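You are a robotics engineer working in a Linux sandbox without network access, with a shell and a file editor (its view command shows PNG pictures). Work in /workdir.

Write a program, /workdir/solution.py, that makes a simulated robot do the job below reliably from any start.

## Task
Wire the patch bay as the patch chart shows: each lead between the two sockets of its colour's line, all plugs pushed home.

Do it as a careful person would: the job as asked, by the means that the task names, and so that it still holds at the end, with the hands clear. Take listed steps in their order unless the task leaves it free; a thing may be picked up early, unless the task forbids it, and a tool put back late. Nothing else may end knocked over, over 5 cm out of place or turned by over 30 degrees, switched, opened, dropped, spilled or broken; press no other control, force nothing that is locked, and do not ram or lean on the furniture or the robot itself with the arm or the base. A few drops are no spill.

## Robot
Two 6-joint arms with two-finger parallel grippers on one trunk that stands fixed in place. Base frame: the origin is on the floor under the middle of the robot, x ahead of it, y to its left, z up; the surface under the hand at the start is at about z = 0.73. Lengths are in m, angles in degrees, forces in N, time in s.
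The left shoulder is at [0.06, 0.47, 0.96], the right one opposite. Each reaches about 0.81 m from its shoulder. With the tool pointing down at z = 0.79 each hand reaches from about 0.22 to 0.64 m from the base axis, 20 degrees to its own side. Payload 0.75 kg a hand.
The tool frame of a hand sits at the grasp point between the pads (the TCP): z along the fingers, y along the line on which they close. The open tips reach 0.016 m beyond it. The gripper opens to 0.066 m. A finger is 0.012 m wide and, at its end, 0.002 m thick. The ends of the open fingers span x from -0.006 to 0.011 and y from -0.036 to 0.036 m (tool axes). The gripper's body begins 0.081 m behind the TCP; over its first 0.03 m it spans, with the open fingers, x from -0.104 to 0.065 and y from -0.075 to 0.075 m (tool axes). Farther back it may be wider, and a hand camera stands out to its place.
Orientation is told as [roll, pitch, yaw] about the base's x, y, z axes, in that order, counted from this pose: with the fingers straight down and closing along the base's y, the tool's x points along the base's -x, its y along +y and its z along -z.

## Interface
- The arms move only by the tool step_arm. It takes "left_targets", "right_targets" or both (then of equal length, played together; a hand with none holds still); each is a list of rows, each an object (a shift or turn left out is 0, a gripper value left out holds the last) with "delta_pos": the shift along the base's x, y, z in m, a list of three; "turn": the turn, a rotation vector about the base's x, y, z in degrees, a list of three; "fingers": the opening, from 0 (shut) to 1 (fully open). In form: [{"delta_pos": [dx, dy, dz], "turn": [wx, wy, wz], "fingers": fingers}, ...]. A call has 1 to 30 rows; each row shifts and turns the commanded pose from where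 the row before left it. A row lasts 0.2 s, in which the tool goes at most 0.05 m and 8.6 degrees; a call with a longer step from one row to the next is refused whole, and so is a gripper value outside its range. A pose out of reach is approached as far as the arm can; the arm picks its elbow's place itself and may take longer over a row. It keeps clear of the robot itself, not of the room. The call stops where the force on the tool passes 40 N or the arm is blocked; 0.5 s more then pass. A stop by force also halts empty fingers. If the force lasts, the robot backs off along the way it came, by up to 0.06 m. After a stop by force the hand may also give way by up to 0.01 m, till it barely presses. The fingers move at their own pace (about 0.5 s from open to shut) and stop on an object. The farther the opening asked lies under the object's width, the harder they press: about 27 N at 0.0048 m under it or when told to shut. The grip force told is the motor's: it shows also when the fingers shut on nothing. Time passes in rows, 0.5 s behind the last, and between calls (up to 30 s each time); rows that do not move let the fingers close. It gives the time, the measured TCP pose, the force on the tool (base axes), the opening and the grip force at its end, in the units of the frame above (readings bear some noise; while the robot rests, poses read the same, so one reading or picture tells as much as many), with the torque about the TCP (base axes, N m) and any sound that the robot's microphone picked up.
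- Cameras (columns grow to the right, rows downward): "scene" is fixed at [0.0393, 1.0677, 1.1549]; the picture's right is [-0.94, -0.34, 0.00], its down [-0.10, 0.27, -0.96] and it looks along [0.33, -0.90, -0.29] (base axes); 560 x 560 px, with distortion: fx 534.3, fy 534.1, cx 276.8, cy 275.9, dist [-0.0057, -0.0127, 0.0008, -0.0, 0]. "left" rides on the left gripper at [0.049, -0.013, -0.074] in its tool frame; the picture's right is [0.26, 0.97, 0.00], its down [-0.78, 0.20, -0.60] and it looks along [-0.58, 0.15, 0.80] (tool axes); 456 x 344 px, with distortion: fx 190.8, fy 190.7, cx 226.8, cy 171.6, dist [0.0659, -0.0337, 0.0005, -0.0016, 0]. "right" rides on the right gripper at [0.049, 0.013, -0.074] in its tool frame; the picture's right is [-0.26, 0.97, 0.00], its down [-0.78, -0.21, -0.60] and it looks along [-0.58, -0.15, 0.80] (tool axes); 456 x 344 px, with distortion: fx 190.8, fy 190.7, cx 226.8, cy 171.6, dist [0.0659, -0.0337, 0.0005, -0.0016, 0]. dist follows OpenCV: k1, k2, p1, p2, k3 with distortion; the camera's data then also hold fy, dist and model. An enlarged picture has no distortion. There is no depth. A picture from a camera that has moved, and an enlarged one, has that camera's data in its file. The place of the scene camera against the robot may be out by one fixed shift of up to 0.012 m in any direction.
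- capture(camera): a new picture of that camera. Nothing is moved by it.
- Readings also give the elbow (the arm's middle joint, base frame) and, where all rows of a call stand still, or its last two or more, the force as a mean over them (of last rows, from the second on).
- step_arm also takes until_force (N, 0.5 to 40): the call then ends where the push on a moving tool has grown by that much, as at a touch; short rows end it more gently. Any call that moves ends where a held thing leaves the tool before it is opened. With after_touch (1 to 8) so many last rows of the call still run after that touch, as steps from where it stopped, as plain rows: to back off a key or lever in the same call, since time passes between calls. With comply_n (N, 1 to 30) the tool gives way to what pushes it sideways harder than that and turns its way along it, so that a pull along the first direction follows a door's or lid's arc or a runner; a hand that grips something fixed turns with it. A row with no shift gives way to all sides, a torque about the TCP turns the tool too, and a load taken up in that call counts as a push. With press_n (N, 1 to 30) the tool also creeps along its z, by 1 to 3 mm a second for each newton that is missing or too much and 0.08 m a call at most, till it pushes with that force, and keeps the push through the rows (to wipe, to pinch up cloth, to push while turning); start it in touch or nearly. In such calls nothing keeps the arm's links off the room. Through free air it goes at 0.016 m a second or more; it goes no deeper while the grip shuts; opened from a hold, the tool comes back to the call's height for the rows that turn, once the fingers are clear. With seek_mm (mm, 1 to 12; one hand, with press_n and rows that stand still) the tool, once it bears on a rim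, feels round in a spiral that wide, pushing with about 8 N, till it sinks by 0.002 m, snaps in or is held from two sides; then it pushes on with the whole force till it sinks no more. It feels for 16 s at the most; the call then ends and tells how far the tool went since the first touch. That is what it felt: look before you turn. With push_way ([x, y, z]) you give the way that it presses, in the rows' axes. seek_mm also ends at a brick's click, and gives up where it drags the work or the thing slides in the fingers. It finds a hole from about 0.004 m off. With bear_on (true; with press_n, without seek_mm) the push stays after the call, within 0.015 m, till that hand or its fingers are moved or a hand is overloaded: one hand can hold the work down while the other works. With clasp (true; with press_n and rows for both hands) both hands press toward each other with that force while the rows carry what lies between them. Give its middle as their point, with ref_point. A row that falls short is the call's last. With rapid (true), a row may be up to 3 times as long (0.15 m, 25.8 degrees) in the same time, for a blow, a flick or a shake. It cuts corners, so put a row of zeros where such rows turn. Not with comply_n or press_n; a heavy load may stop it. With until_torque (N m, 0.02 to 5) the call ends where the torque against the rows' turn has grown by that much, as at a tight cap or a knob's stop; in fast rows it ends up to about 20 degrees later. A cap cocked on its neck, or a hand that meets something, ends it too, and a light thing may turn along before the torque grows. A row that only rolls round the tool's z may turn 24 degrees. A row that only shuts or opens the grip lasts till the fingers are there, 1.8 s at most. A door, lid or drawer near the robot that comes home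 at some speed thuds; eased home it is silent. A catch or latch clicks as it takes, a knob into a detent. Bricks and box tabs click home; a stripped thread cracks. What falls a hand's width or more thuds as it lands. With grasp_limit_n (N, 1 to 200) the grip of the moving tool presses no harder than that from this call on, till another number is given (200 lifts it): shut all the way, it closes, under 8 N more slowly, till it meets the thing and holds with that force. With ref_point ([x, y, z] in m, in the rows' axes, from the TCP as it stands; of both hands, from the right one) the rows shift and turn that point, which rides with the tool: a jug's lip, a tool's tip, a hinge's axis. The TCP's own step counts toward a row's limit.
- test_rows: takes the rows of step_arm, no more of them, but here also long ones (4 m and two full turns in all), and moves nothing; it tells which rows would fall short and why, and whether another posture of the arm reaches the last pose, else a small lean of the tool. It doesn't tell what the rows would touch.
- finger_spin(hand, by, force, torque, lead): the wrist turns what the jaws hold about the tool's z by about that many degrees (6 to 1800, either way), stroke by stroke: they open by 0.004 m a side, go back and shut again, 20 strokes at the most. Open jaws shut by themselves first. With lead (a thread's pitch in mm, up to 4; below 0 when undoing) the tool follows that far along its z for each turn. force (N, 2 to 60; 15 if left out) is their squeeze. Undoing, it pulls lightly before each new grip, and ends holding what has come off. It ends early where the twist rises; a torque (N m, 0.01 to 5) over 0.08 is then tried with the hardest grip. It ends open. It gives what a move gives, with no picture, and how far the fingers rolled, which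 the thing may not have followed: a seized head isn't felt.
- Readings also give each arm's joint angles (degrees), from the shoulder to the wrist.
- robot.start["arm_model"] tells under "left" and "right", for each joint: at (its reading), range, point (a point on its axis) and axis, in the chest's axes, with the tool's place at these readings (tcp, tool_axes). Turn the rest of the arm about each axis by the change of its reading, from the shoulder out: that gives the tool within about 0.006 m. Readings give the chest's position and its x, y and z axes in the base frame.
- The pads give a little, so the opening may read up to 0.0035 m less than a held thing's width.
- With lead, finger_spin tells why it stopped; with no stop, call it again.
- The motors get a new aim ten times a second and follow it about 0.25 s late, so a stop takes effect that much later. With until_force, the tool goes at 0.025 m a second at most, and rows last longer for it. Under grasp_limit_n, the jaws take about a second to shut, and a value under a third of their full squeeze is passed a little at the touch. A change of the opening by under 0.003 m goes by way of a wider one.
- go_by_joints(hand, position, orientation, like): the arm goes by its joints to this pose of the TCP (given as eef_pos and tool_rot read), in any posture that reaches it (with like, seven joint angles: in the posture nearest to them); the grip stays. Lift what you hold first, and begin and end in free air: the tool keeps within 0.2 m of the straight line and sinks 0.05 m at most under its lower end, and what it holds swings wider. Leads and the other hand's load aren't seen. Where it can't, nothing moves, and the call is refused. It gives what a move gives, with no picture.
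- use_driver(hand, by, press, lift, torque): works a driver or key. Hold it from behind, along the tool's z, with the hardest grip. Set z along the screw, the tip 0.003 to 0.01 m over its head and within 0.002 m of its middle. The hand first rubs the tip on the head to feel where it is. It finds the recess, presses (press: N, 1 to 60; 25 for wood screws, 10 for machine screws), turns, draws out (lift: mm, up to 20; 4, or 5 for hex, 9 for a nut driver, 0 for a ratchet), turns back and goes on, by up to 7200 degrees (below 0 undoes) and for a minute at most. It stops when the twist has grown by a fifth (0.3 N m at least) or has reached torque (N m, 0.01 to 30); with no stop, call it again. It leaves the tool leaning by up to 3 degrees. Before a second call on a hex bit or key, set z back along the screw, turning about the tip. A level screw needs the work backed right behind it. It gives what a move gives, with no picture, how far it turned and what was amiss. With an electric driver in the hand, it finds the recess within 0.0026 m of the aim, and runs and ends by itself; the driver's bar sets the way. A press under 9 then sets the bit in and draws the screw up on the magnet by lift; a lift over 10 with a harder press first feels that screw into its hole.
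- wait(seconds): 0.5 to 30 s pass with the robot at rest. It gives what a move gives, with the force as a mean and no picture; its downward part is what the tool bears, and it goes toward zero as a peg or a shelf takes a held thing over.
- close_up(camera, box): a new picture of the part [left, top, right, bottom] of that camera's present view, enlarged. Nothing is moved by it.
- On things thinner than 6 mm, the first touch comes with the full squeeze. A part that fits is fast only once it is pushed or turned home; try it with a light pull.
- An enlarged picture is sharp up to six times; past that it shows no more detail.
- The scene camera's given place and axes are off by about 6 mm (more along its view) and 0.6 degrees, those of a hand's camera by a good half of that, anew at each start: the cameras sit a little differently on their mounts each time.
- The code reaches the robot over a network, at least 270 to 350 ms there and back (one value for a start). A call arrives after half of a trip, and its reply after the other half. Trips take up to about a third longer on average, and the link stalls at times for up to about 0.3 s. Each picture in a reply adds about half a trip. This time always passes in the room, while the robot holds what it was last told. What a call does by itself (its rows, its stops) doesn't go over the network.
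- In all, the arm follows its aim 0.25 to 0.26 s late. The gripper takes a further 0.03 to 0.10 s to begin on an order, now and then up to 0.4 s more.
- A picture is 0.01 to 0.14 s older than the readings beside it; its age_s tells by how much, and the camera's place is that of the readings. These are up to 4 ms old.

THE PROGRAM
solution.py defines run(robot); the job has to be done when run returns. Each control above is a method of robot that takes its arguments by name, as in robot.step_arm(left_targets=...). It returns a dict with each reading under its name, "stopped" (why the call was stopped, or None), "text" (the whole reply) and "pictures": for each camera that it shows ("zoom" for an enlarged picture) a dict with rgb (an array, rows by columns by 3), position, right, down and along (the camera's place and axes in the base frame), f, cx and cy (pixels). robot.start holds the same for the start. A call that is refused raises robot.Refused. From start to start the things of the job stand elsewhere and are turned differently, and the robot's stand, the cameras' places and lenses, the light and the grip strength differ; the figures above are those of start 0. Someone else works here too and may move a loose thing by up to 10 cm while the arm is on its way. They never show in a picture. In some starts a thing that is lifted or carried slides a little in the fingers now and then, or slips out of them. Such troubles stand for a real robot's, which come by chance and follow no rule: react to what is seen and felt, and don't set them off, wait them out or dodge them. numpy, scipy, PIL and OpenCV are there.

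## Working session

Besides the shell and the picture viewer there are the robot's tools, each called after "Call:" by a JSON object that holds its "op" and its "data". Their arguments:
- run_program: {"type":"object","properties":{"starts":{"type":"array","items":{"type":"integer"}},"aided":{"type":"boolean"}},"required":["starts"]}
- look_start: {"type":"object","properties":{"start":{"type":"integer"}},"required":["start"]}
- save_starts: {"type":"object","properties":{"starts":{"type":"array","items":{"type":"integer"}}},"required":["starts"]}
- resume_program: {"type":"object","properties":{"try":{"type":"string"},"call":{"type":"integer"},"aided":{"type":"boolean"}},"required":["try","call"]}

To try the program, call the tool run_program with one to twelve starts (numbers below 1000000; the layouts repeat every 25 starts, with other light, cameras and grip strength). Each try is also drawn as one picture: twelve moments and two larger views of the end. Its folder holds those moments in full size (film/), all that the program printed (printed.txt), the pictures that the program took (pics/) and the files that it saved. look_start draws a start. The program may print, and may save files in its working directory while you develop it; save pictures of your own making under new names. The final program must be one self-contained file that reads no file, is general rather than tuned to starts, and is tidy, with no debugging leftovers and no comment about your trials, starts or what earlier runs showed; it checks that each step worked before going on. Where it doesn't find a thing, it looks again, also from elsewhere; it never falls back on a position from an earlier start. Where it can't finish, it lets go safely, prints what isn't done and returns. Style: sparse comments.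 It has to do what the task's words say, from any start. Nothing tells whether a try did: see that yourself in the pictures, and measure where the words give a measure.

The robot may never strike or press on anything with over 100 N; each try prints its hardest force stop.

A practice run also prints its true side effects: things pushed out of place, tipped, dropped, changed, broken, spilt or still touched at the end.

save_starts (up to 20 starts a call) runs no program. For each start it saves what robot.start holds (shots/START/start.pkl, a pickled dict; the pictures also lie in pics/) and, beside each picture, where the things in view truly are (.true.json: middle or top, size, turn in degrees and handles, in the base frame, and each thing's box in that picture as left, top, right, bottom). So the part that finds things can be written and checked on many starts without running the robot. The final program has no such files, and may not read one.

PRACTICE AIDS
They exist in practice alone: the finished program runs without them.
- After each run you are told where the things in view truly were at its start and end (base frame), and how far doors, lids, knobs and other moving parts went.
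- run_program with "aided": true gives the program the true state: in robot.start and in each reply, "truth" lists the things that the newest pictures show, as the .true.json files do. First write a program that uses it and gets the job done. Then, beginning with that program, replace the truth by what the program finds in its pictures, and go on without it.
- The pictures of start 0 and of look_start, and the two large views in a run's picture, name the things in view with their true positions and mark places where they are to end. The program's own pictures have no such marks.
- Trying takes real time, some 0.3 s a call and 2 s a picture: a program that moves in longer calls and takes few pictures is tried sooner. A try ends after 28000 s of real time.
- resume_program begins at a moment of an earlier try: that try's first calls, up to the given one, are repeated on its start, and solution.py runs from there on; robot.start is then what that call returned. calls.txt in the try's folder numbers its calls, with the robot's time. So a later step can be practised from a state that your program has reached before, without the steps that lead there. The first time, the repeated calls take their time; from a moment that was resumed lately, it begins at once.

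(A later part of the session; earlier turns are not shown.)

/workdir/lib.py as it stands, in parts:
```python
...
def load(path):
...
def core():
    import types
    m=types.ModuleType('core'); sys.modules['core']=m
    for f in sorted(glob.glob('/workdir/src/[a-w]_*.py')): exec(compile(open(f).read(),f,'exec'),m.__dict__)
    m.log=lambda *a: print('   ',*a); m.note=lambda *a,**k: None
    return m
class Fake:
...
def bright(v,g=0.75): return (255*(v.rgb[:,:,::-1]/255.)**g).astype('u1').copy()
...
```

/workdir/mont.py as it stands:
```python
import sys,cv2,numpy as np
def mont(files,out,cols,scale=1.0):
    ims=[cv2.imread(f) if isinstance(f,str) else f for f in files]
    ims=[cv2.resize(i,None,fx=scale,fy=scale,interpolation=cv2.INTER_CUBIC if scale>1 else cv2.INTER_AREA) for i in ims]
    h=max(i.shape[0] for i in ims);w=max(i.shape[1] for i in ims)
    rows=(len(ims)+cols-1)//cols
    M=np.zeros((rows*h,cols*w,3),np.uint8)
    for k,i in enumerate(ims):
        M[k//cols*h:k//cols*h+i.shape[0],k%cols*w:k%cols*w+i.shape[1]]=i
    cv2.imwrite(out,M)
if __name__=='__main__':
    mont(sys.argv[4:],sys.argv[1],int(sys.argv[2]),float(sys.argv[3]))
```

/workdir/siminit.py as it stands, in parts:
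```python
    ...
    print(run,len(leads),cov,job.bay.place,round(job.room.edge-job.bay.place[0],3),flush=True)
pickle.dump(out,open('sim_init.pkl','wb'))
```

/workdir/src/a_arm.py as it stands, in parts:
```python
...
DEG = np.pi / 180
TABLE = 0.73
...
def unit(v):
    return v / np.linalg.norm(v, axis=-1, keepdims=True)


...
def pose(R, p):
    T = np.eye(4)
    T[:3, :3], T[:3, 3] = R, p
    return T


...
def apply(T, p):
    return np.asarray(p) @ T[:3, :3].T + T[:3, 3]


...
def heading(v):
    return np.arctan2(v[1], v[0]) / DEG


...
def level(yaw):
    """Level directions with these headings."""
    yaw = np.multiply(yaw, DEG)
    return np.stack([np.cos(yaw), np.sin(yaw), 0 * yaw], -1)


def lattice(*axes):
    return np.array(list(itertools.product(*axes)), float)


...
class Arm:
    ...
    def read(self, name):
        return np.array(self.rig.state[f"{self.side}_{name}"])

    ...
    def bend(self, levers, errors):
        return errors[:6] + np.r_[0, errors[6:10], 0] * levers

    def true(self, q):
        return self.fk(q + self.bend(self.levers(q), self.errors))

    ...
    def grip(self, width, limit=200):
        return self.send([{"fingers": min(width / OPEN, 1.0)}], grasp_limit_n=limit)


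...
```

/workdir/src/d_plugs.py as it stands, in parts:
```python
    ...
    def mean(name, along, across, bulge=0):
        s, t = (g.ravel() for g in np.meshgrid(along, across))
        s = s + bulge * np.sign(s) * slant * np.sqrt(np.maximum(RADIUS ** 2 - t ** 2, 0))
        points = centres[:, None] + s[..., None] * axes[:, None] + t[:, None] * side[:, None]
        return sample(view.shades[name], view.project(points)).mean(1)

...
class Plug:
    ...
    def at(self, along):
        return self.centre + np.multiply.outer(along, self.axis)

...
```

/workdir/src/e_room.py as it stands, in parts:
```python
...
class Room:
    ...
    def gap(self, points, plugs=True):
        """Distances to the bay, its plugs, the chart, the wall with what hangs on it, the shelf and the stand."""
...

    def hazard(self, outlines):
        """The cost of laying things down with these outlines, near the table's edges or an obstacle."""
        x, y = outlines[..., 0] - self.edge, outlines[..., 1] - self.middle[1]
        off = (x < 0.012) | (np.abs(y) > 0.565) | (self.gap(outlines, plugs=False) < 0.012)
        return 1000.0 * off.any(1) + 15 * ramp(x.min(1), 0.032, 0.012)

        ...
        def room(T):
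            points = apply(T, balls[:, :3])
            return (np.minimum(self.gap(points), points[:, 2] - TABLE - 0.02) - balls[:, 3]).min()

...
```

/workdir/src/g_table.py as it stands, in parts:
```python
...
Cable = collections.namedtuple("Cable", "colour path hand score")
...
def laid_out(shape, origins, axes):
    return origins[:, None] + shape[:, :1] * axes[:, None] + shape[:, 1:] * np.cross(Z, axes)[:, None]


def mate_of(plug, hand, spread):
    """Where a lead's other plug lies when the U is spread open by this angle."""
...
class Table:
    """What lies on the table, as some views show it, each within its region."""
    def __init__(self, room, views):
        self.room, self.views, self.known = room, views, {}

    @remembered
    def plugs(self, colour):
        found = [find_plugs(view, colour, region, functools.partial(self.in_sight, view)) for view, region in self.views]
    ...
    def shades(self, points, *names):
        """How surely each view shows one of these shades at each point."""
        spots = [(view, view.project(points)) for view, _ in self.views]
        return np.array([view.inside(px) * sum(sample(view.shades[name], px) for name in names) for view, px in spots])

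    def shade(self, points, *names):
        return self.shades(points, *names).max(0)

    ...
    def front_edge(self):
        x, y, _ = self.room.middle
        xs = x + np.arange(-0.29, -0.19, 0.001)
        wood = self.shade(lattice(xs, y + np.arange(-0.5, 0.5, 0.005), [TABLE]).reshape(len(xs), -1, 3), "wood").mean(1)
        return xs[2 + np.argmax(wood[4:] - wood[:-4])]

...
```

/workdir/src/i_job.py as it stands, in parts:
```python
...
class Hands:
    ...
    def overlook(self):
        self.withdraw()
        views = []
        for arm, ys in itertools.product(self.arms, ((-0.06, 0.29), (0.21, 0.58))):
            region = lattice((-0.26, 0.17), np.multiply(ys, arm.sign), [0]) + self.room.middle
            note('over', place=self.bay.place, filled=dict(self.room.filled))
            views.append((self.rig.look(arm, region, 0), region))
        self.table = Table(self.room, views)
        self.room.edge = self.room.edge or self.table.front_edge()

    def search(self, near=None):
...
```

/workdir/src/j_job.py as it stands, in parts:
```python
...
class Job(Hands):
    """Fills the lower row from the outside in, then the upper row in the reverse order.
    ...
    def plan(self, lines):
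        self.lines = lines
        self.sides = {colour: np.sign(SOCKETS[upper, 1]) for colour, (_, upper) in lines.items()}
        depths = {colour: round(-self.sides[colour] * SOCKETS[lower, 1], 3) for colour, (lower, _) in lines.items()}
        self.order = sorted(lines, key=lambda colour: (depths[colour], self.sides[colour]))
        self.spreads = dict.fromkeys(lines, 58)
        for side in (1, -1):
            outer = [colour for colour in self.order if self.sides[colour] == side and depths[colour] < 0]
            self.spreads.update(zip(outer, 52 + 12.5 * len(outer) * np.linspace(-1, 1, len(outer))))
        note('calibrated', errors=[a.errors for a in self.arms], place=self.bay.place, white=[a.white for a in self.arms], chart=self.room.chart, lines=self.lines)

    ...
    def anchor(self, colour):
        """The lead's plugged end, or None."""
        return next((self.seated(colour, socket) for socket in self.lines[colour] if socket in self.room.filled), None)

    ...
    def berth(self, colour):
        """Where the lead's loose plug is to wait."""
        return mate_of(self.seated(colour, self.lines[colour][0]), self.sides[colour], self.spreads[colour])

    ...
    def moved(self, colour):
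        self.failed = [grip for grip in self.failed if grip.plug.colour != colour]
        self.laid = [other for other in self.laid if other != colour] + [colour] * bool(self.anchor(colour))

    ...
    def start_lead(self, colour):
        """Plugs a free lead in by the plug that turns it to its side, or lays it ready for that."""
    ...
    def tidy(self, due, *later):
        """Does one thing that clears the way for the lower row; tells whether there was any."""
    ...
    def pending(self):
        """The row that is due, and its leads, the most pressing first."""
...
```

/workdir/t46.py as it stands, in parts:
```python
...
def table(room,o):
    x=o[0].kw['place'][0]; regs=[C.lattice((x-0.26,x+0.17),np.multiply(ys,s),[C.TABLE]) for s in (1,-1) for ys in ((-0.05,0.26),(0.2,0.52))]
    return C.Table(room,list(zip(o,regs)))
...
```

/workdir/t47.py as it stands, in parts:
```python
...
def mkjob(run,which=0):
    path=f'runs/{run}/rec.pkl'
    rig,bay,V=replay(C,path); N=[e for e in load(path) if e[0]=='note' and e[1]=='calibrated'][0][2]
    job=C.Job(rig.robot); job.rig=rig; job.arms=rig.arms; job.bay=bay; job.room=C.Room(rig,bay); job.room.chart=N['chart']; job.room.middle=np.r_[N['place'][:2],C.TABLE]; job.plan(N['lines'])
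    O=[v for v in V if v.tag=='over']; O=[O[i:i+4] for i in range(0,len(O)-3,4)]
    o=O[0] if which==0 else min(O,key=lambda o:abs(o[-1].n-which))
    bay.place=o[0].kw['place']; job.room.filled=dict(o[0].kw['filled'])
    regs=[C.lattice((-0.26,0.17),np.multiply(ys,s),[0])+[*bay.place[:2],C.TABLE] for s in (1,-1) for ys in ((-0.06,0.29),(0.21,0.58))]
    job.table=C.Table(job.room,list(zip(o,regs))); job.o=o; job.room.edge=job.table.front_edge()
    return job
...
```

```bash
cd /workdir && ls shots | tr '\n' ' '; ls shots/3 shots/3/pics; python3 -c "
import json
for c in ('scene','left','right'):
    d=json.load(open(f'shots/3/pics/000_{c}.true.json'))
    print(c,type(d),len(d))
    for t in (d if isinstance(d,list) else d.get('things',d)): print('  ',t)
" | cut -c1-260 | head -60
```

```text
0 1 10 11 12 13 14 15 16 17 18 19 2 20 21 22 23 24 3 4 5 6 7 8 9 shots/3:
pics
start.pkl

shots/3/pics:
000_left.json
000_left.png
000_left.true.json
000_right.json
000_right.png
000_right.true.json
000_scene.json
000_scene.png
000_scene.true.json
scene <class 'dict'> 2
   {'name': 'red patch lead', 'centre': [0.353, 0.287, 0.733], 'corners': [[0.32, 0.225, 0.737], [0.363, 0.219, 0.737], [0.376, 0.333, 0.732], [0.338, 0.334, 0.732]], 'top_z': 0.737, 'box': [217, 299, 262, 321]}
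   {'name': 'red patch plug', 'centre': [0.359, 0.187, 0.737], 'size': [0.014, 0.014, 0.07], 'yaw': 173.0, 'tilt': 90, 'foot_top_z': [0.73, 0.744], 'box': [261, 314, 283, 329]}
   {'name': 'red patch plug', 'centre': [0.315, 0.192, 0.737], 'size': [0.014, 0.014, 0.07], 'yaw': 173.0, 'tilt': 90, 'foot_top_z': [0.73, 0.744], 'box': [243, 320, 265, 334]}
   {'name': 'yellow patch lead', 'centre': [0.302, -0.232, 0.734], 'corners': [[0.269, -0.169, 0.737], [0.289, -0.282, 0.732], [0.33, -0.272, 0.732], [0.314, -0.165, 0.739]], 'top_z': 0.739, 'box': [412, 402, 489, 443]}
   {'name': 'yellow patch plug', 'centre': [0.264, -0.136, 0.737], 'size': [0.014, 0.014, 0.07], 'yaw': 9.0, 'tilt': 90, 'foot_top_z': [0.73, 0.744]}
   {'name': 'yellow patch plug', 'centre': [0.307, -0.133, 0.737], 'size': [0.014, 0.014, 0.07], 'yaw': 12.0, 'tilt': 87, 'foot_top_z': [0.728, 0.746], 'box': [386, 391, 414, 405]}
   {'name': 'green patch lead', 'centre': [0.452, 0.385, 0.733], 'corners': [[0.434, 0.432, 0.732], [0.429, 0.32, 0.737], [0.473, 0.319, 0.737], [0.47, 0.433, 0.732]], 'top_z': 0.737, 'box': [225, 278, 269, 295]}
   {'name': 'green patch plug', 'centre': [0.473, 0.286, 0.737], 'size': [0.014, 0.014, 0.07], 'yaw': 180.0, 'tilt': 90, 'foot_top_z': [0.73, 0.744], 'box': [269, 287, 291, 299]}
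   {'name': 'green patch plug', 'centre': [0.429, 0.287, 0.737], 'size': [0.014, 0.014, 0.07], 'yaw': 180.0, 'tilt': 90, 'foot_top_z': [0.73, 0.744], 'box': [254, 292, 277, 304]}
   {'name': 'blue patch lead', 'centre': [0.357, -0.197, 0.736], 'corners': [[0.329, -0.237, 0.736], [0.371, -0.248, 0.74], [0.389, -0.134, 0.737], [0.344, -0.129, 0.737]], 'top_z': 0.74, 'box': [404, 377, 487, 423]}
   {'name': 'blue patch plug', 'centre': [0.35, -0.097, 0.737], 'size': [0.014, 0.014, 0.07], 'yaw': -10.0, 'tilt': 90, 'foot_top_z': [0.729, 0.744], 'box': [373, 367, 406, 389]}
   {'name': 'blue patch plug', 'centre': [0.394, -0.101, 0.737], 'size': [0.014, 0.014, 0.07], 'yaw': -9.0, 'tilt': 90, 'foot_top_z': [0.729, 0.744], 'box': [391, 360, 425, 380]}
   {'name': 'orange patch lead', 'centre': [0.297, 0.432, 0.733], 'corners': [[0.273, 0.474, 0.732], [0.277, 0.365, 0.737], [0.321, 0.367, 0.737], [0.315, 0.482, 0.732]], 'top_z': 0.737, 'box': [170, 288, 201, 301]}
   {'name': 'orange patch plug', 'centre': [0.323, 0.334, 0.737], 'size': [0.014, 0.014, 0.07], 'yaw': -178.0, 'tilt': 90, 'foot_top_z': [0.73, 0.744], 'box': [200, 299, 223, 311]}
   {'name': 'orange patch plug', 'centre': [0.279, 0.332, 0.737], 'size': [0.014, 0.014, 0.07], 'yaw': -177.0, 'tilt': 90, 'foot_top_z': [0.73, 0.744]}
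   {'name': 'white patch lead', 'centre': [0.409, 0.185, 0.733], 'corners': [[0.391, 0.232, 0.732], [0.387, 0.12, 0.737], [0.431, 0.119, 0.737], [0.428, 0.233, 0.732]], 'top_z': 0.737, 'box': [268, 306, 322, 329]}
left <class 'dict'> 2
   {'name': 'red patch lead', 'centre': [0.353, 0.287, 0.733], 'corners': [[0.32, 0.225, 0.737], [0.363, 0.219, 0.737], [0.376, 0.333, 0.732], [0.338, 0.334, 0.732]], 'top_z': 0.737, 'box': [156, -20, 235, 30]}
   {'name': 'red patch plug', 'centre': [0.359, 0.187, 0.737], 'size': [0.014, 0.014, 0.07], 'yaw': 173.0, 'tilt': 90, 'foot_top_z': [0.73, 0.744], 'box': [136, -20, 158, -11]}
   {'name': 'red patch plug', 'centre': [0.315, 0.192, 0.737], 'size': [0.014, 0.014, 0.07], 'yaw': 173.0, 'tilt': 90, 'foot_top_z': [0.73, 0.744]}
   {'name': 'yellow patch lead', 'centre': [0.302, -0.232, 0.734], 'corners': [[0.269, -0.169, 0.737], [0.289, -0.282, 0.732], [0.33, -0.272, 0.732], [0.314, -0.165, 0.739]], 'top_z': 0.739}
   {'name': 'yellow patch plug', 'centre': [0.264, -0.136, 0.737], 'size': [0.014, 0.014, 0.07], 'yaw': 9.0, 'tilt': 90, 'foot_top_z': [0.73, 0.744]}
   {'name': 'yellow patch plug', 'centre': [0.307, -0.133, 0.737], 'size': [0.014, 0.014, 0.07], 'yaw': 12.0, 'tilt': 87, 'foot_top_z': [0.728, 0.746]}
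   {'name': 'green patch lead', 'centre': [0.452, 0.385, 0.733], 'corners': [[0.434, 0.432, 0.732], [0.429, 0.32, 0.737], [0.473, 0.319, 0.737], [0.47, 0.433, 0.732]], 'top_z': 0.737, 'box': [203, 58, 265, 104]}
   {'name': 'green patch plug', 'centre': [0.473, 0.286, 0.737], 'size': [0.014, 0.014, 0.07], 'yaw': 180.0, 'tilt': 90, 'foot_top_z': [0.73, 0.744], 'box': [167, 70, 204, 86]}
   {'name': 'green patch plug', 'centre': [0.429, 0.287, 0.737], 'size': [0.014, 0.014, 0.07], 'yaw': 180.0, 'tilt': 90, 'foot_top_z': [0.73, 0.744], 'box': [171, 43, 210, 62]}
   {'name': 'blue patch lead', 'centre': [0.357, -0.197, 0.736], 'corners': [[0.329, -0.237, 0.736], [0.371, -0.248, 0.74], [0.389, -0.134, 0.737], [0.344, -0.129, 0.737]], 'top_z': 0.74}
   {'name': 'blue patch plug', 'centre': [0.35, -0.097, 0.737], 'size': [0.014, 0.014, 0.07], 'yaw': -10.0, 'tilt': 90, 'foot_top_z': [0.729, 0.744]}
   {'name': 'blue patch plug', 'centre': [0.394, -0.101, 0.737], 'size': [0.014, 0.014, 0.07], 'yaw': -9.0, 'tilt': 90, 'foot_top_z': [0.729, 0.744]}
   {'name': 'orange patch lead', 'centre': [0.297, 0.432, 0.733], 'corners': [[0.273, 0.474, 0.732], [0.277, 0.365, 0.737], [0.321, 0.367, 0.737], [0.315, 0.482, 0.732]], 'top_z': 0.737, 'box': [258, -20, 334, 24]}
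   {'name': 'orange patch plug', 'centre': [0.323, 0.334, 0.737], 'size': [0.014, 0.014, 0.07], 'yaw': -178.0, 'tilt': 90, 'foot_top_z': [0.73, 0.744], 'box': [217, -20, 259, -2]}
   {'name': 'orange patch plug', 'centre': [0.279, 0.332, 0.737], 'size': [0.014, 0.014, 0.07], 'yaw': -177.0, 'tilt': 90, 'foot_top_z': [0.73, 0.744]}
   {'name': 'white patch lead', 'centre': [0.409, 0.185, 0.733], 'corners': [[0.391, 0.232, 0.732], [0.387, 0.12, 0.737], [0.431, 0.119, 0.737], [0.428, 0.233, 0.732]], 'top_z': 0.737, 'box': [87, -20, 167, 43]}
right <class 'dict'> 2
   {'name': 'red patch lead', 'centre': [0.353, 0.287, 0.733], 'corners': [[0.32, 0.225, 0.737], [0.363, 0.219, 0.737], [0.376, 0.333, 0.732], [0.338, 0.334, 0.732]], 'top_z': 0.737, 'box': [383, 54, 460, 96]}
   {'name': 'red patch plug', 'centre': [0.359, 0.187, 0.737], 'size': [0.014, 0.014, 0.07], 'yaw': 173.0, 'tilt': 90, 'foot_top_z': [0.73, 0.744], 'box': [341, 85, 384, 94]}
   {'name': 'red patch plug', 'centre': [0.315, 0.192, 0.737], 'size': [0.014, 0.014, 0.07], 'yaw': 173.0, 'tilt': 90, 'foot_top_z': [0.73, 0.744], 'box': [349, 56, 395, 66]}
   {'name': 'yellow patch lead', 'centre': [0.302, -0.232, 0.734], 'corners': [[0.269, -0.169, 0.737], [0.289, -0.282, 0.732], [0.33, -0.272, 0.732], [0.314, -0.165, 0.739]], 'top_z': 0.739, 'box': [101, 70, 166, 118]}
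   {'name': 'yellow patch plug', 'centre': [0.264, -0.136, 0.737], 'size': [0.014, 0.014, 0.07], 'yaw': 9.0, 'tilt': 90, 'foot_top_z': [0.73, 0.744], 'box': [153, 55, 191, 74]}
   {'name': 'yellow patch plug', 'centre': [0.307, -0.133, 0.737], 'size': [0.014, 0.014, 0.07], 'yaw': 12.0, 'tilt': 87, 'foot_top_z': [0.728, 0.746], 'box': [164, 82, 200, 100]}
   {'name': 'green patch lead', 'centre': [0.452, 0.385, 0.733], 'corners': [[0.434, 0.432, 0.732], [0.429, 0.32, 0.737], [0.473, 0.319, 0.737], [0.47, 0.433, 0.732]], 'top_z': 0.737, 'box': [432, 104, 473, 118]}
   {'name': 'green patch plug', 'centre': [0.473, 0.286, 0.737], 'size': [0.014, 0.014, 0.07], 'yaw': 180.0, 'tilt': 90, 'foot_top_z': [0.73, 0.744]}
   {'name': 'green patch plug', 'centre': [0.429, 0.287, 0.737], 'size': [0.014, 0.014, 0.07], 'yaw': 180.0, 'tilt': 90, 'foot_top_z': [0.73, 0.744], 'box': [394, 113, 432, 121]}
   {'name': 'blue patch lead', 'centre': [0.357, -0.197, 0.736], 'corners': [[0.329, -0.237, 0.736], [0.371, -0.248, 0.74], [0.389, -0.134, 0.737], [0.344, -0.129, 0.737]], 'top_z': 0.74, 'box': [132, 105, 192, 137]}
   {'name': 'blue patch plug', 'centre': [0.35, -0.097, 0.737], 'size': [0.014, 0.014, 0.07], 'yaw': -10.0, 'tilt': 90, 'foot_top_z': [0.729, 0.744], 'box': [188, 107, 224, 115]}
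   {'name': 'blue patch plug', 'centre': [0.394, -0.101, 0.737], 'size': [0.014, 0.014, 0.07], 'yaw': -9.0, 'tilt': 90, 'foot_top_z': [0.729, 0.744], 'box': [192, 129, 226, 136]}
   {'name': 'orange patch lead', 'centre': [0.297, 0.432, 0.733], 'corners': [[0.273, 0.474, 0.732], [0.277, 0.365, 0.737], [0.321, 0.367, 0.737], [0.315, 0.482, 0.732]], 'top_z': 0.737}
   {'name': 'orange patch plug', 'centre': [0.323, 0.334, 0.737], 'size': [0.014, 0.014, 0.07], 'yaw': -178.0, 'tilt': 90, 'foot_top_z': [0.73, 0.744], 'box': [438, 44, 469, 61]}
   {'name': 'orange patch plug', 'centre': [0.279, 0.332, 0.737], 'size': [0.014, 0.014, 0.07], 'yaw': -177.0, 'tilt': 90, 'foot_top_z': [0.73, 0.744], 'box': [444, 15, 465, 31]}
   {'name': 'white patch lead', 'centre': [0.409, 0.185, 0.733], 'corners': [[0.391, 0.232, 0.732], [0.387, 0.12, 0.737], [0.431, 0.119, 0.737], [0.428, 0.233, 0.732]], 'top_z': 0.737, 'box': [322, 98, 387, 119]}
```

```bash
cd /workdir && cat > sim.py <<'EOF'
# offline tidy simulator: geometric leads, lower-row phase only
from lib import *
from mont import mont
import pickle,time,collections
C=core(); X,Y,Z,DEG=C.X,C.Y,C.Z,C.DEG
np.set_printoptions(precision=3)
INIT=pickle.load(open('sim_init.pkl','rb'))
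BGR=dict(red=(40,40,220),orange=(20,140,255),yellow=(40,230,240),green=(60,170,40),blue=(220,110,30),purple=(190,60,150),white=(255,255,255))
K=1000
def resample(P,n=55):
    s=np.r_[0,np.cumsum(np.linalg.norm(np.diff(P,axis=0),axis=1))]
    return np.array([np.interp(np.linspace(0,s[-1],n),s,P[:,k]) for k in range(3)]).T
def U(bend,yaw,colour):
    half=np.array([(0,0),(0.001,0.010),(0.005,0.02),(0.014,0.029),(0.03,0.035),(0.06,0.034),(0.09,0.027),(0.12,0.022)])
    sh=np.r_[half[::-1],half[1:]*[1,-1]]
    path=resample(C.laid_out(sh,bend[None],C.level(yaw)[None])[0]); path[:,2]=C.TABLE+C.CORD
    ax=C.level(yaw)
    return dict(path=path,plugs=[(np.r_[(e+0.025*ax)[:2],C.TABLE+C.RADIUS],ax) for e in path[[0,-1]]])
def joined(a,b):
    p0,p1=a.at(C.TAIL),b.at(C.TAIL)
    t=np.linspace(0,1,60)[:,None]
    def bez(h): return (1-t)**3*p0+3*(1-t)**2*t*(p0-h*a.axis)+3*(1-t)*t*t*(p1-h*b.axis)+t**3*p1
    hs=np.linspace(0.02,0.25,60); L=[np.linalg.norm(np.diff(bez(h),axis=0),axis=1).sum() for h in hs]
    return resample(bez(hs[np.argmin(np.abs(np.array(L)-0.27))]))
class World:
    def __init__(s,init,seed):
        s.rng=np.random.default_rng(seed); s.init=init; s.leads={}
        for c,l in init['leads'].items():
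            P=l['path'].copy(); ps=[(np.r_[(P[e]+0.025*C.unit((P[e]-P[f])*[1,1,0]))[:2],0.737],C.unit((P[e]-P[f])*[1,1,0])) for e,f in((0,2),(-1,-4))]
            if len(l['plugs'])==2: ps=sorted(l['plugs'],key=lambda p:np.linalg.norm(p[0]-P[0]))
            s.leads[c]=dict(path=P,plugs=ps)
        for a,b in init['cov']: s.leads[a]=s.leads.pop(a)
        s.x0,s.y0=init['place'][0]+0.25,init['place'][1]+0.66
    def px(s,p): return np.stack([(s.y0-p[...,1])*K,(s.x0-p[...,0])*K],-1)
    def draw(s,im,l,val,pin):
        pl=lambda P,v,w: cv2.polylines(im,[(s.px(P)*8).round().astype(np.int32)],False,v,w,cv2.LINE_8,3)
        pl(l['path'],val,4)
        for c,a in l['plugs']:
            pl(np.array([c+0.015*a,c+0.043*a]),pin,5); pl(np.array([c-0.009*a,c+0.009*a]),val,13)
    def label(s):
        im=np.zeros((600,1320),np.uint8); im[:int((s.x0-s.init['edge'])*K),60:1260]=1
        cv2.fillPoly(im,[s.px(C.apply(s.bay.pose,[[0,-.15,0],[0,.15,0],[.15,.15,0],[.15,-.15,0]])).astype(np.int32)],0)
        for c,l in s.leads.items(): s.draw(im,l,2+list(C.TINTS).index(c),2+list(C.TINTS).index('white'))
        return im
    def picture(s,txt):
        pal=np.array([(50,50,50),(110,140,165)]+[BGR[c] for c in C.TINTS],np.uint8)
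        im=cv2.resize(pal[s.label()][100:540],None,fx=0.45,fy=0.45,interpolation=cv2.INTER_AREA); cv2.putText(im,txt,(5,14),0,0.45,(0,255,255),1); return im
    def touching(s,c):
        """(cable on cable, plug involved) overlaps of lead c with others"""
        def parts(l): return l['path'][:,:2],np.concatenate([ce+np.arange(-0.02,0.045,0.004)[:,None]*a for ce,a in l['plugs']])[:,:2]
        a,pa=parts(s.leads[c]); out=[]
        d=lambda u,v:np.linalg.norm(u[:,None]-v,axis=2).min()
        for o,l in s.leads.items():
            if o!=c:
                b,pb=parts(l)
                k='P' if d(pa,pb)<0.011 else 'p' if min(d(pa,b),d(a,pb))<0.007 else 'c' if d(a,b)<0.004 else ''
                if k: out.append(k+':'+o)
        return out
class FakeView:
    def __init__(s,w):
        s.w=w; L=w.label(); names=['none','wood']+list(C.TINTS)
        s.shades={n:cv2.GaussianBlur((L==k).astype(np.float32),(0,0),0.6) for k,n in enumerate(names)}
    def project(s,p): return s.w.px(np.asarray(p))
    def inside(s,px,m=0): return np.ones(px.shape[:-1],bool)
class FakeTable(C.Table):
    def __init__(s,room,w):
        super().__init__(room,[(FakeView(w),C.lattice((-0.26,0.17),(-0.58,0.58),[0])+room.middle)]); s.w=w; s.P={}
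    def plugs(s,c):
        if c not in s.P:
            s.P[c]=[]
            for k,(ce,a) in enumerate(s.w.leads[c]['plugs']):
                p=C.Plug(c,ce,a,0.85); p.k=k
                vis=s.shade(p.at(np.linspace(-0.012,0.012,9)),c).mean(); p.score=0.85*vis
                if ce[2]<0.745 and p.score>0.45: s.P[c].append(p)
        return sorted(s.P[c],key=lambda p:-p.score)
    def trace(s,p):
        if not hasattr(p,'k'): p.k=0
        P=s.w.leads[p.colour]['path'][::-1 if p.k else 1]
        ang=np.unwrap(np.arctan2(*np.diff(P,axis=0)[:,1::-1].T))
        return C.Cable(p.colour,P,1 if ang[-1]<ang[0] else -1,0.9)
def simulate(name,seed=0,verbose=False,pics=None):
    init=INIT[name]; w=World(init,seed); job=C.Job(Fake(init['start'])); w.bay=job.bay
    for a,e in zip(job.arms,init['errors']): a.errors=e
    job.bay.place=init['place']; job.room.chart=init['chart']; job.room.middle=np.r_[init['place'][:2],C.TABLE]; job.room.edge=init['edge']
    ev=[]; st=collections.Counter(); info=['']
    def log(*a):
        if a[0] in('=====','TROUBLE','covered'): info[0]+=' '.join(map(str,a))+' | '
        if a[0]=='TROUBLE': st['trouble']+=1
        if verbose>1: print('      ',*a)
    def done(txt,c):
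        t=w.touching(c)
        for k in t: st[k[0]]+=1
        ev.append(txt+(str(t) if t else ''))
        if verbose: print('  ',ev[-1],'   ',info[0][:200],flush=True)
        info[0]=''
        if pics is not None: pics.append(w.picture(f'{name[4:]} {len(ev)} {txt} {t or ""}'))
    def note(tag,**k):
        if tag=='shift':
            s={'drag':0.007,'trail':0.009,'lift':0.015}[k['move']]
            w.leads.pop(k['colour']); w.leads[k['colour']]=U(k['bend']+np.r_[w.rng.normal(0,0.003,2),0],k['yaw']+w.rng.normal(0,s/0.145/DEG),k['colour'])
            st[k['move']]+=1; done(f"{k['move']} {k['colour']}",k['colour'])
    C.log,C.note=log,note
    import traceback; C._tb=traceback
    job.plan(init['lines'])
    job.pinch_up=lambda c,p:p; job.travel=job.lay=lambda *a,**k:None; job.rig.call=lambda *a,**k:None; job.search=lambda near=None:[]
    def take(grip,plug_in=True):
        c=grip.plug.colour; job.room.filled[job.lines[c][0]]=c; a=job.anchor(c)
        side=job.table.trace(grip.plug).hand
        b=job.berth(c) if side==job.sides[c] else C.mate_of(a,side,50)
        b=C.Plug(c,b.centre+np.r_[w.rng.normal(0,0.012,2),0],C.level(C.heading(b.axis)+w.rng.normal(0,8)),1)
        w.leads.pop(c); w.leads[c]=dict(path=joined(a,b),plugs=[(a.centre,a.axis),(b.centre,b.axis)])
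        job.moved(c); st['wrong']+=side!=job.sides[c]; st['indirect']+=not grip.direct
        done(f"PLUG {c} {round(grip.cost)}{'' if grip.direct else ' indirect'}{'' if side==job.sides[c] else ' WRONG'}",c)
    job.take=take; job.astray=lambda c:False
    if pics is not None: pics.append(w.picture(name))
    for _ in range(50):
        row,leads=job.pending()
        if row!=0: break
        job.table=FakeTable(job.room,w)
        try:
            if not job.tidy(*leads): job.start_lead(leads[0])
        except C.Trouble as e:
            job.setbacks[leads[0]]+=1; ev.append('!'+str(e)); st['trouble']+=1
            if verbose: print('  ',ev[-1])
    return st,ev
if __name__=='__main__':
    names=[n for n in INIT if len(sys.argv)<2 or n.split('start')[1] in sys.argv[1:]]
    tot=collections.Counter(); pics=[] if len(names)<=2 else None
    for n in names:
        t=time.time(); st,ev=simulate(n,verbose=len(names)<=2,pics=pics); tot+=st
        print(n,round(time.time()-t),dict(+st),'; '.join(ev) if pics is None else '',flush=True)
    print(dict(tot))
    if pics: mont(pics,'v/a.png',3,1.0)
EOF
time python3 sim.py 46
```

```text
Traceback (most recent call last):
  File "/workdir/sim.py", line 130, in <module>
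    t=time.time(); st,ev=simulate(n,verbose=len(names)<=2,pics=pics); tot+=st
                         ~~~~~~~~^^^^^^^^^^^^^^^^^^^^^^^^^^^^^^^^^^^
  File "/workdir/sim.py", line 121, in simulate
    if not job.tidy(*leads): job.start_lead(leads[0])
           ~~~~~~~~^^^^^^^^
  File "/workdir/src/j_job.py", line 353, in tidy
    if self.allowed(cable.colour, top.colour, stage, tries=tries) and self.store(top):
                                                                      ~~~~~~~~~~^^^^^
  File "/workdir/src/j_job.py", line 194, in store
    late, keeper = self.order.index(colour) > 2, self.arms[side < 0]
                                                 ~~~~~~~~~^^^^^^^^^^
TypeError: list indices must be integers or slices, not numpy.bool

real	0m1.381s
user	0m1.380s
sys	0m0.180s
```

```bash
cd /workdir && sed -i 's/self.sides = {colour: np.sign(SOCKETS\[upper, 1\]) for/self.sides = {colour: int(np.sign(SOCKETS[upper, 1])) for/' src/j_job.py && time python3 sim.py 46 44
```

```text
   drag purple     ===== purple drag to right 13 180 15 38 0 [ 0.235 -0.51 ] 94 | 
   drag yellow     ===== yellow drag to right 0 180 0 5 0 [ 0.065 -0.49 ] 88 | 
   lift red     ===== red lift to left 8 180 0 94 0 [0.05 0.37] 60 | 
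   trail blue     ===== blue trail to right 0 0 0 53 0 [ 0.15 -0.49] 90 | 
   lift white     ===== white lift to right 29 0 15 35 0 [0.04 0.03] -45 | 
   lift white['p:purple']     ===== white lift to right 5 180 -15 125 0 [ 0.22 -0.37] 75 | 
   lift orange     ===== orange lift to left 0 0 0 35 0 [ 0.04 -0.03] 45 | 
   PLUG orange 0     
   lift yellow     ===== yellow lift to right 0 0 0 35 0 [0.06 0.09] -60 | 
   PLUG yellow 0['P:green']     
   lift blue     ===== blue lift to right 0 0 0 35 0 [0.06 0.09] -60 | 
   PLUG blue 0['c:yellow']     
   trail white     covered purple by white | ===== white trail to right 0 180 0 72 0 [ 0.07 -0.49] 60 | 
   PLUG purple 0['p:orange']     
   PLUG red 0['c:yellow', 'c:blue']     
   PLUG white 4['p:orange', 'c:purple']     
   PLUG green 7['P:yellow', 'c:blue', 'c:red', 'c:white']     
016_start44 92 {'drag': 2, 'lift': 6, 'trail': 2, 'p': 3, 'P': 2, 'c': 7} 
   drag yellow     ===== yellow drag to right 5 180 -15 7 0 [ 0.065 -0.49 ] 92 | 
   drag green     ===== green drag to left 8 180 0 39 0 [0.205 0.55 ] -79 | 
   drag red     ===== red drag to left 0 180 0 28 0 [0.065 0.55 ] -68 | 
   drag blue     ===== blue drag to right 0 0 0 22 0 [ 0.15 -0.53] 89 | 
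   lift white['p:orange']     ===== white lift to left 9 0 30 47 0 [0.05 0.09] 45 | 
   drag white     ===== white drag to right 37 0 15 46 0 [ 0.27 -0.49] 110 | 
   lift orange     ===== orange lift to left 13 180 15 35 0 [ 0.06 -0.07] 60 | 
   PLUG orange 0     
   lift yellow     ===== yellow lift to right 0 0 0 35 0 [0.06 0.09] -60 | 
   PLUG yellow 0     
   lift blue     ===== blue lift to right 0 0 0 35 0 [0.06 0.09] -60 | 
   PLUG blue 0['c:yellow']     
   PLUG purple 14['c:orange']     
   PLUG red 4['c:yellow', 'p:blue']     
   PLUG white 0['p:orange', 'c:purple']     
   PLUG green 9['p:yellow', 'c:blue', 'c:red', 'c:white']     
016_start46 45 {'drag': 5, 'lift': 4, 'p': 4, 'c': 7} 
{'drag': 7, 'lift': 10, 'trail': 2, 'p': 7, 'P': 2, 'c': 14}
real	2m17.787s
user	2m16.204s
sys	0m1.750s
```

View /workdir/v/a.png

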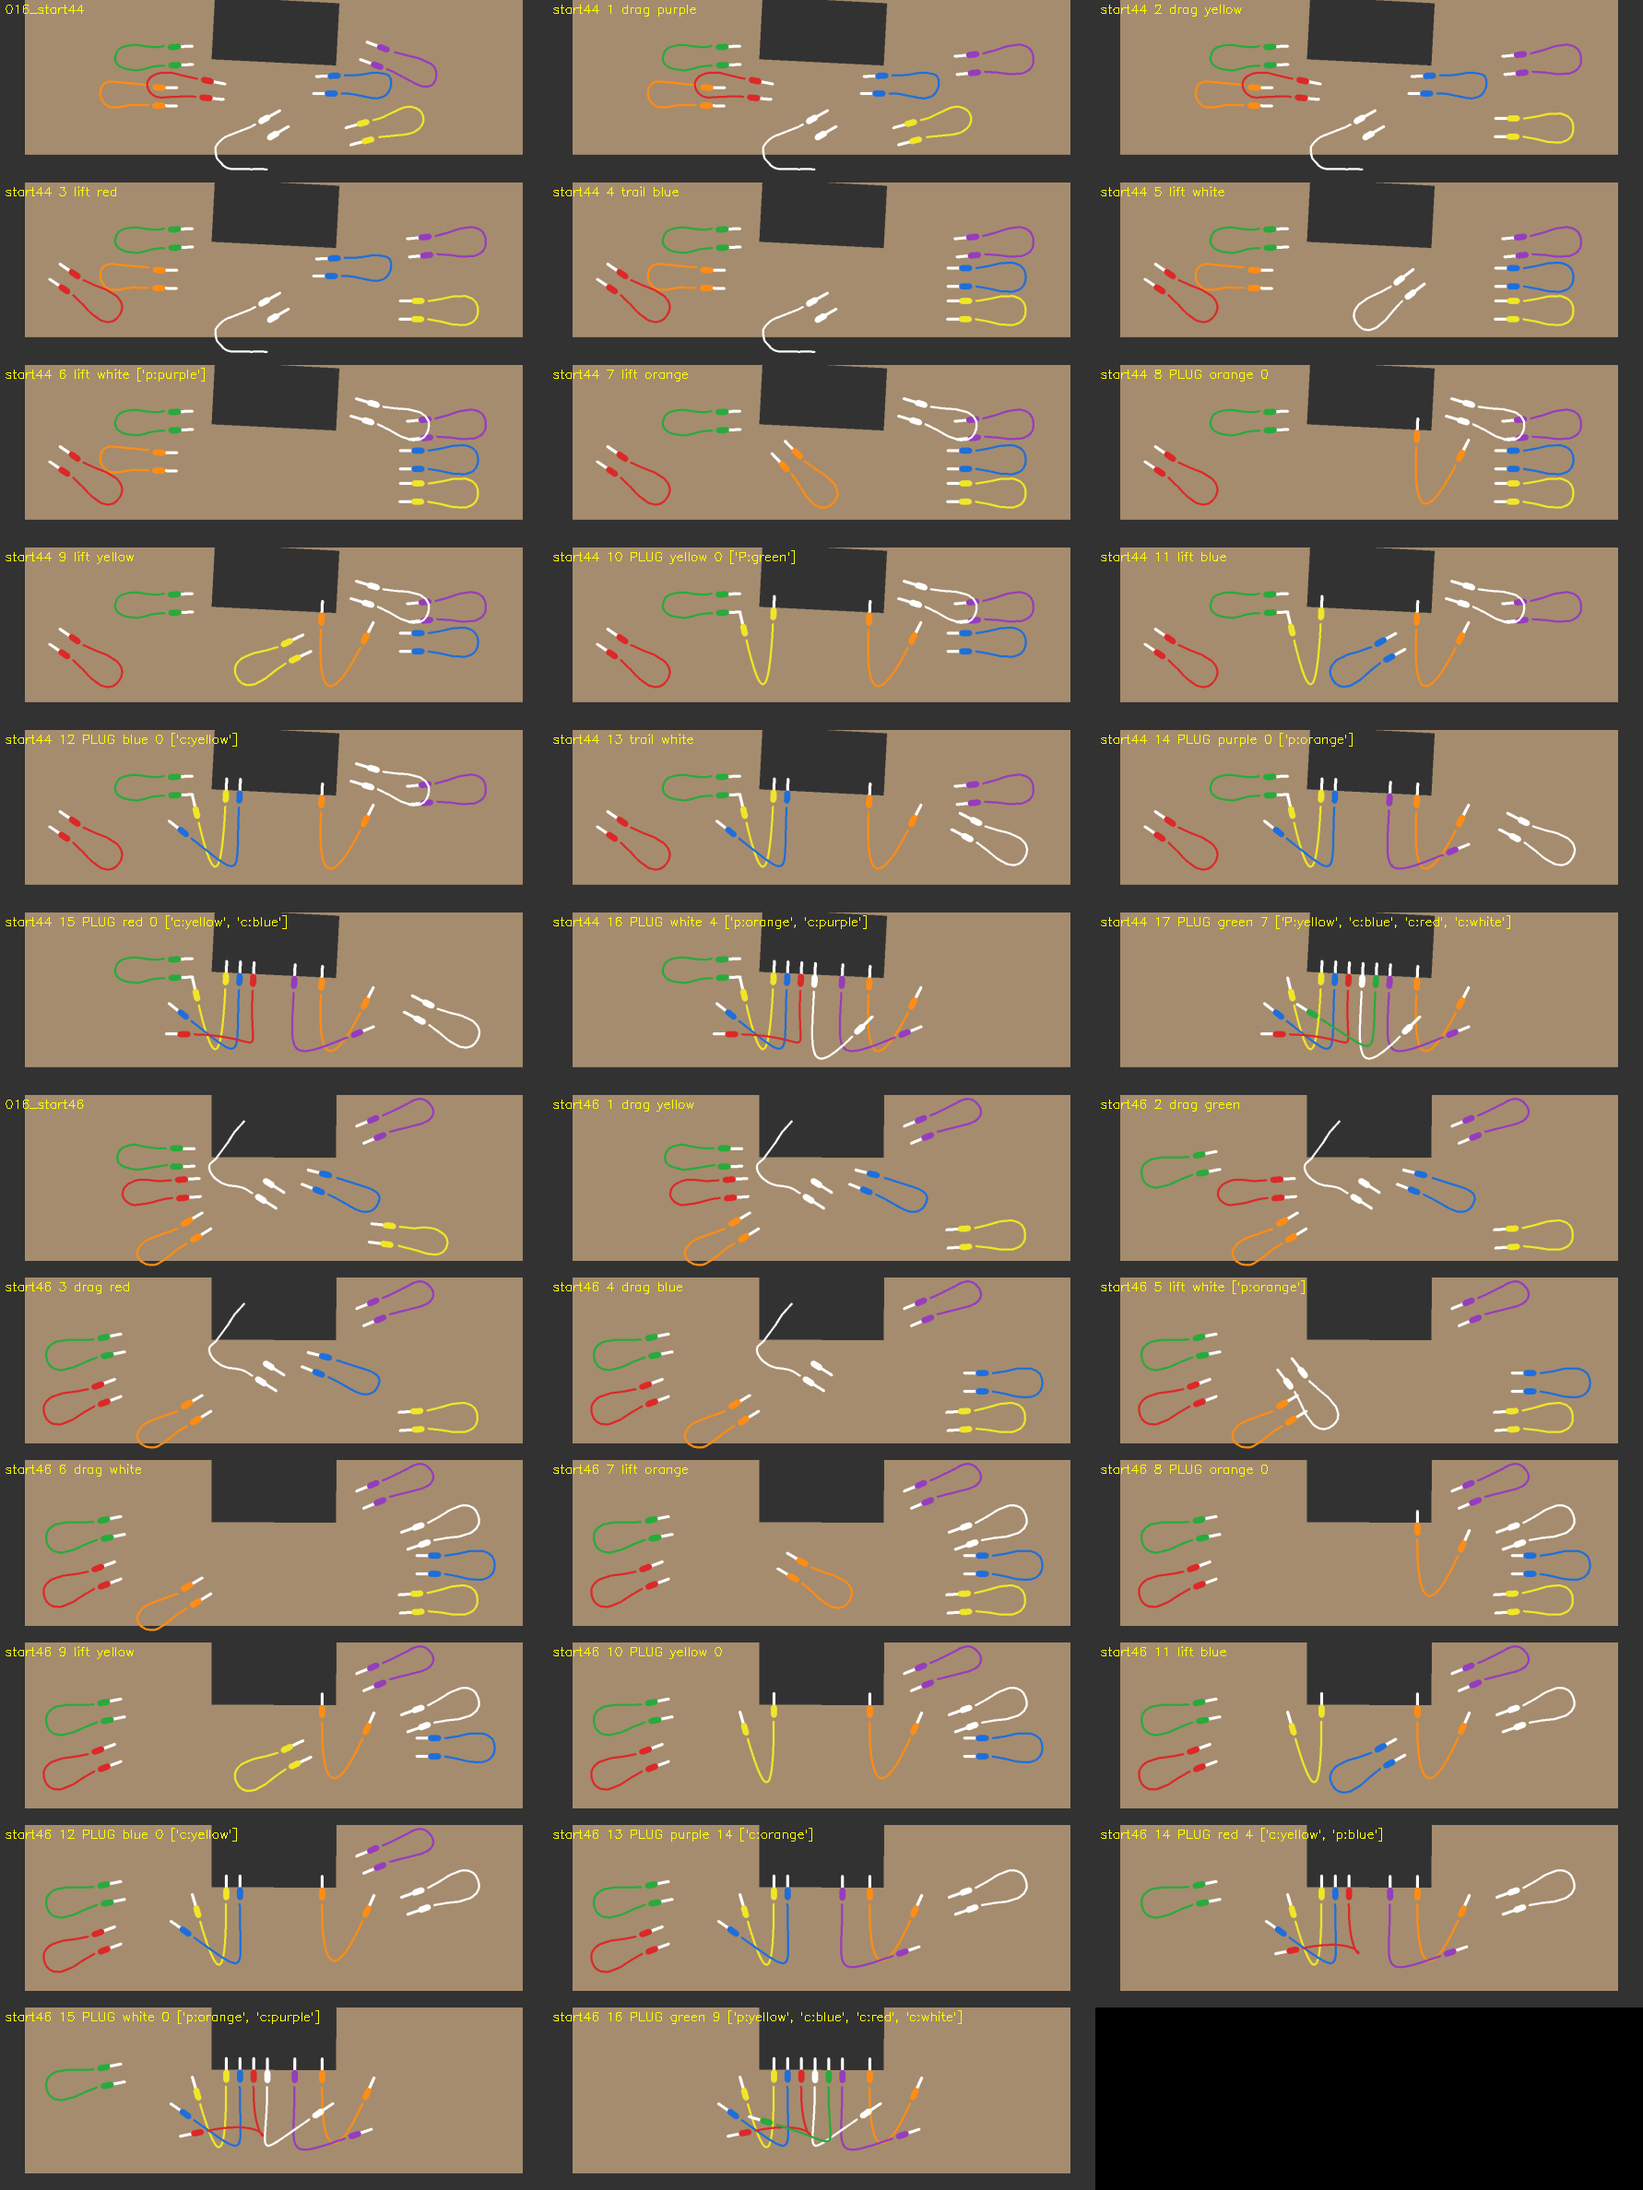

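```bash
cd /workdir && python3 - <<'EOF'
import re
def sub(f,a,b,n=1):
    s=open(f).read(); assert s.count(a)>=1,(f,a); open(f,'w').write(s.replace(a,b,n))
sub('src/e_room.py','''    def hazard(self, outlines):''','''    def table_mask(self, view):
        """Which pixels of a view show the table top rather than the floor, the bay or the chart."""
        h, w = view.rgb.shape[:2]
        eye, rays = view.pose[:3, 3], view.rays(lattice(np.arange(1.5, w, 4), np.arange(1.5, h, 4))) @ view.pose[:3, :3].T
        points = eye + (TABLE + np.linspace(0.002, 0.112, 12)[:, None, None] - eye[2]) * rays / np.minimum(rays[:, 2:], -0.01)
        free = (self.gap(points, plugs=False).min(0) > 0.001) & (points[0, :, 0] > self.edge + 0.003)
        return cv2.resize(np.uint8(free).reshape(-(-w // 4), -1).T, (w, h), interpolation=cv2.INTER_NEAREST)

    def hazard(self, outlines):''')
sub('src/g_table.py','''        self.room, self.views, self.known = room, views, {}
''','''        self.room, self.views, self.known = room, views, {}
        for view, _ in views:
            view.shades["white"] *= room.table_mask(view)
''')
sub('src/i_job.py','''        self.table = Table(self.room, views)
        self.room.edge = self.room.edge or self.table.front_edge()
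''','''        self.room.edge = self.room.edge or Table(self.room, views).front_edge()
        self.table = Table(self.room, views)
''')
sub('t47.py','''job.table=C.Table(job.room,list(zip(o,regs))); job.o=o; job.room.edge=job.table.front_edge()''','''job.room.edge=C.Table(job.room,list(zip(o,regs))).front_edge(); job.table=C.Table(job.room,list(zip(o,regs))); job.o=o''')
EOF
cat > t70.py <<'EOF'
# white mask and traces in recorded overviews
from t47 import *
ims=[]
for spec in sys.argv[1:]:
    run,n=spec.split(':'); job=mkjob(run,int(n)); t=time.time(); job.room.table_mask(job.o[0]); print(time.time()-t)
    cbs=[job.table.trace(p) for p in job.table.plugs('white')]
    print(run,[(round(c.score,2)) for c in cbs],[round(p.score,2) for p in job.table.plugs('white')])
    for v in job.o:
        im=bright(v); im[job.room.table_mask(v)==0]//=np.uint8([1,2,1])
        for c in cbs: cv2.polylines(im,[v.project(c.path).astype(np.int32)],False,(255,0,0),1,cv2.LINE_AA)
        ims.append(im)
mont(ims,'v/a.png',4,1.0)
EOF
python3 t70.py 016_start44:0 016_start46:0 016_start46:250
```

```text
0.16881704330444336
016_start44 [np.float64(0.38), np.float64(0.06)] [np.float32(0.89), np.float32(0.88)]
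0.12965869903564453
016_start46 [np.float64(0.74), np.float64(0.75)] [np.float32(0.83), np.float32(0.74)]
0.13193202018737793
016_start46 [np.float64(0.96), np.float64(0.96)] [np.float32(0.87), np.float32(0.84)]
```

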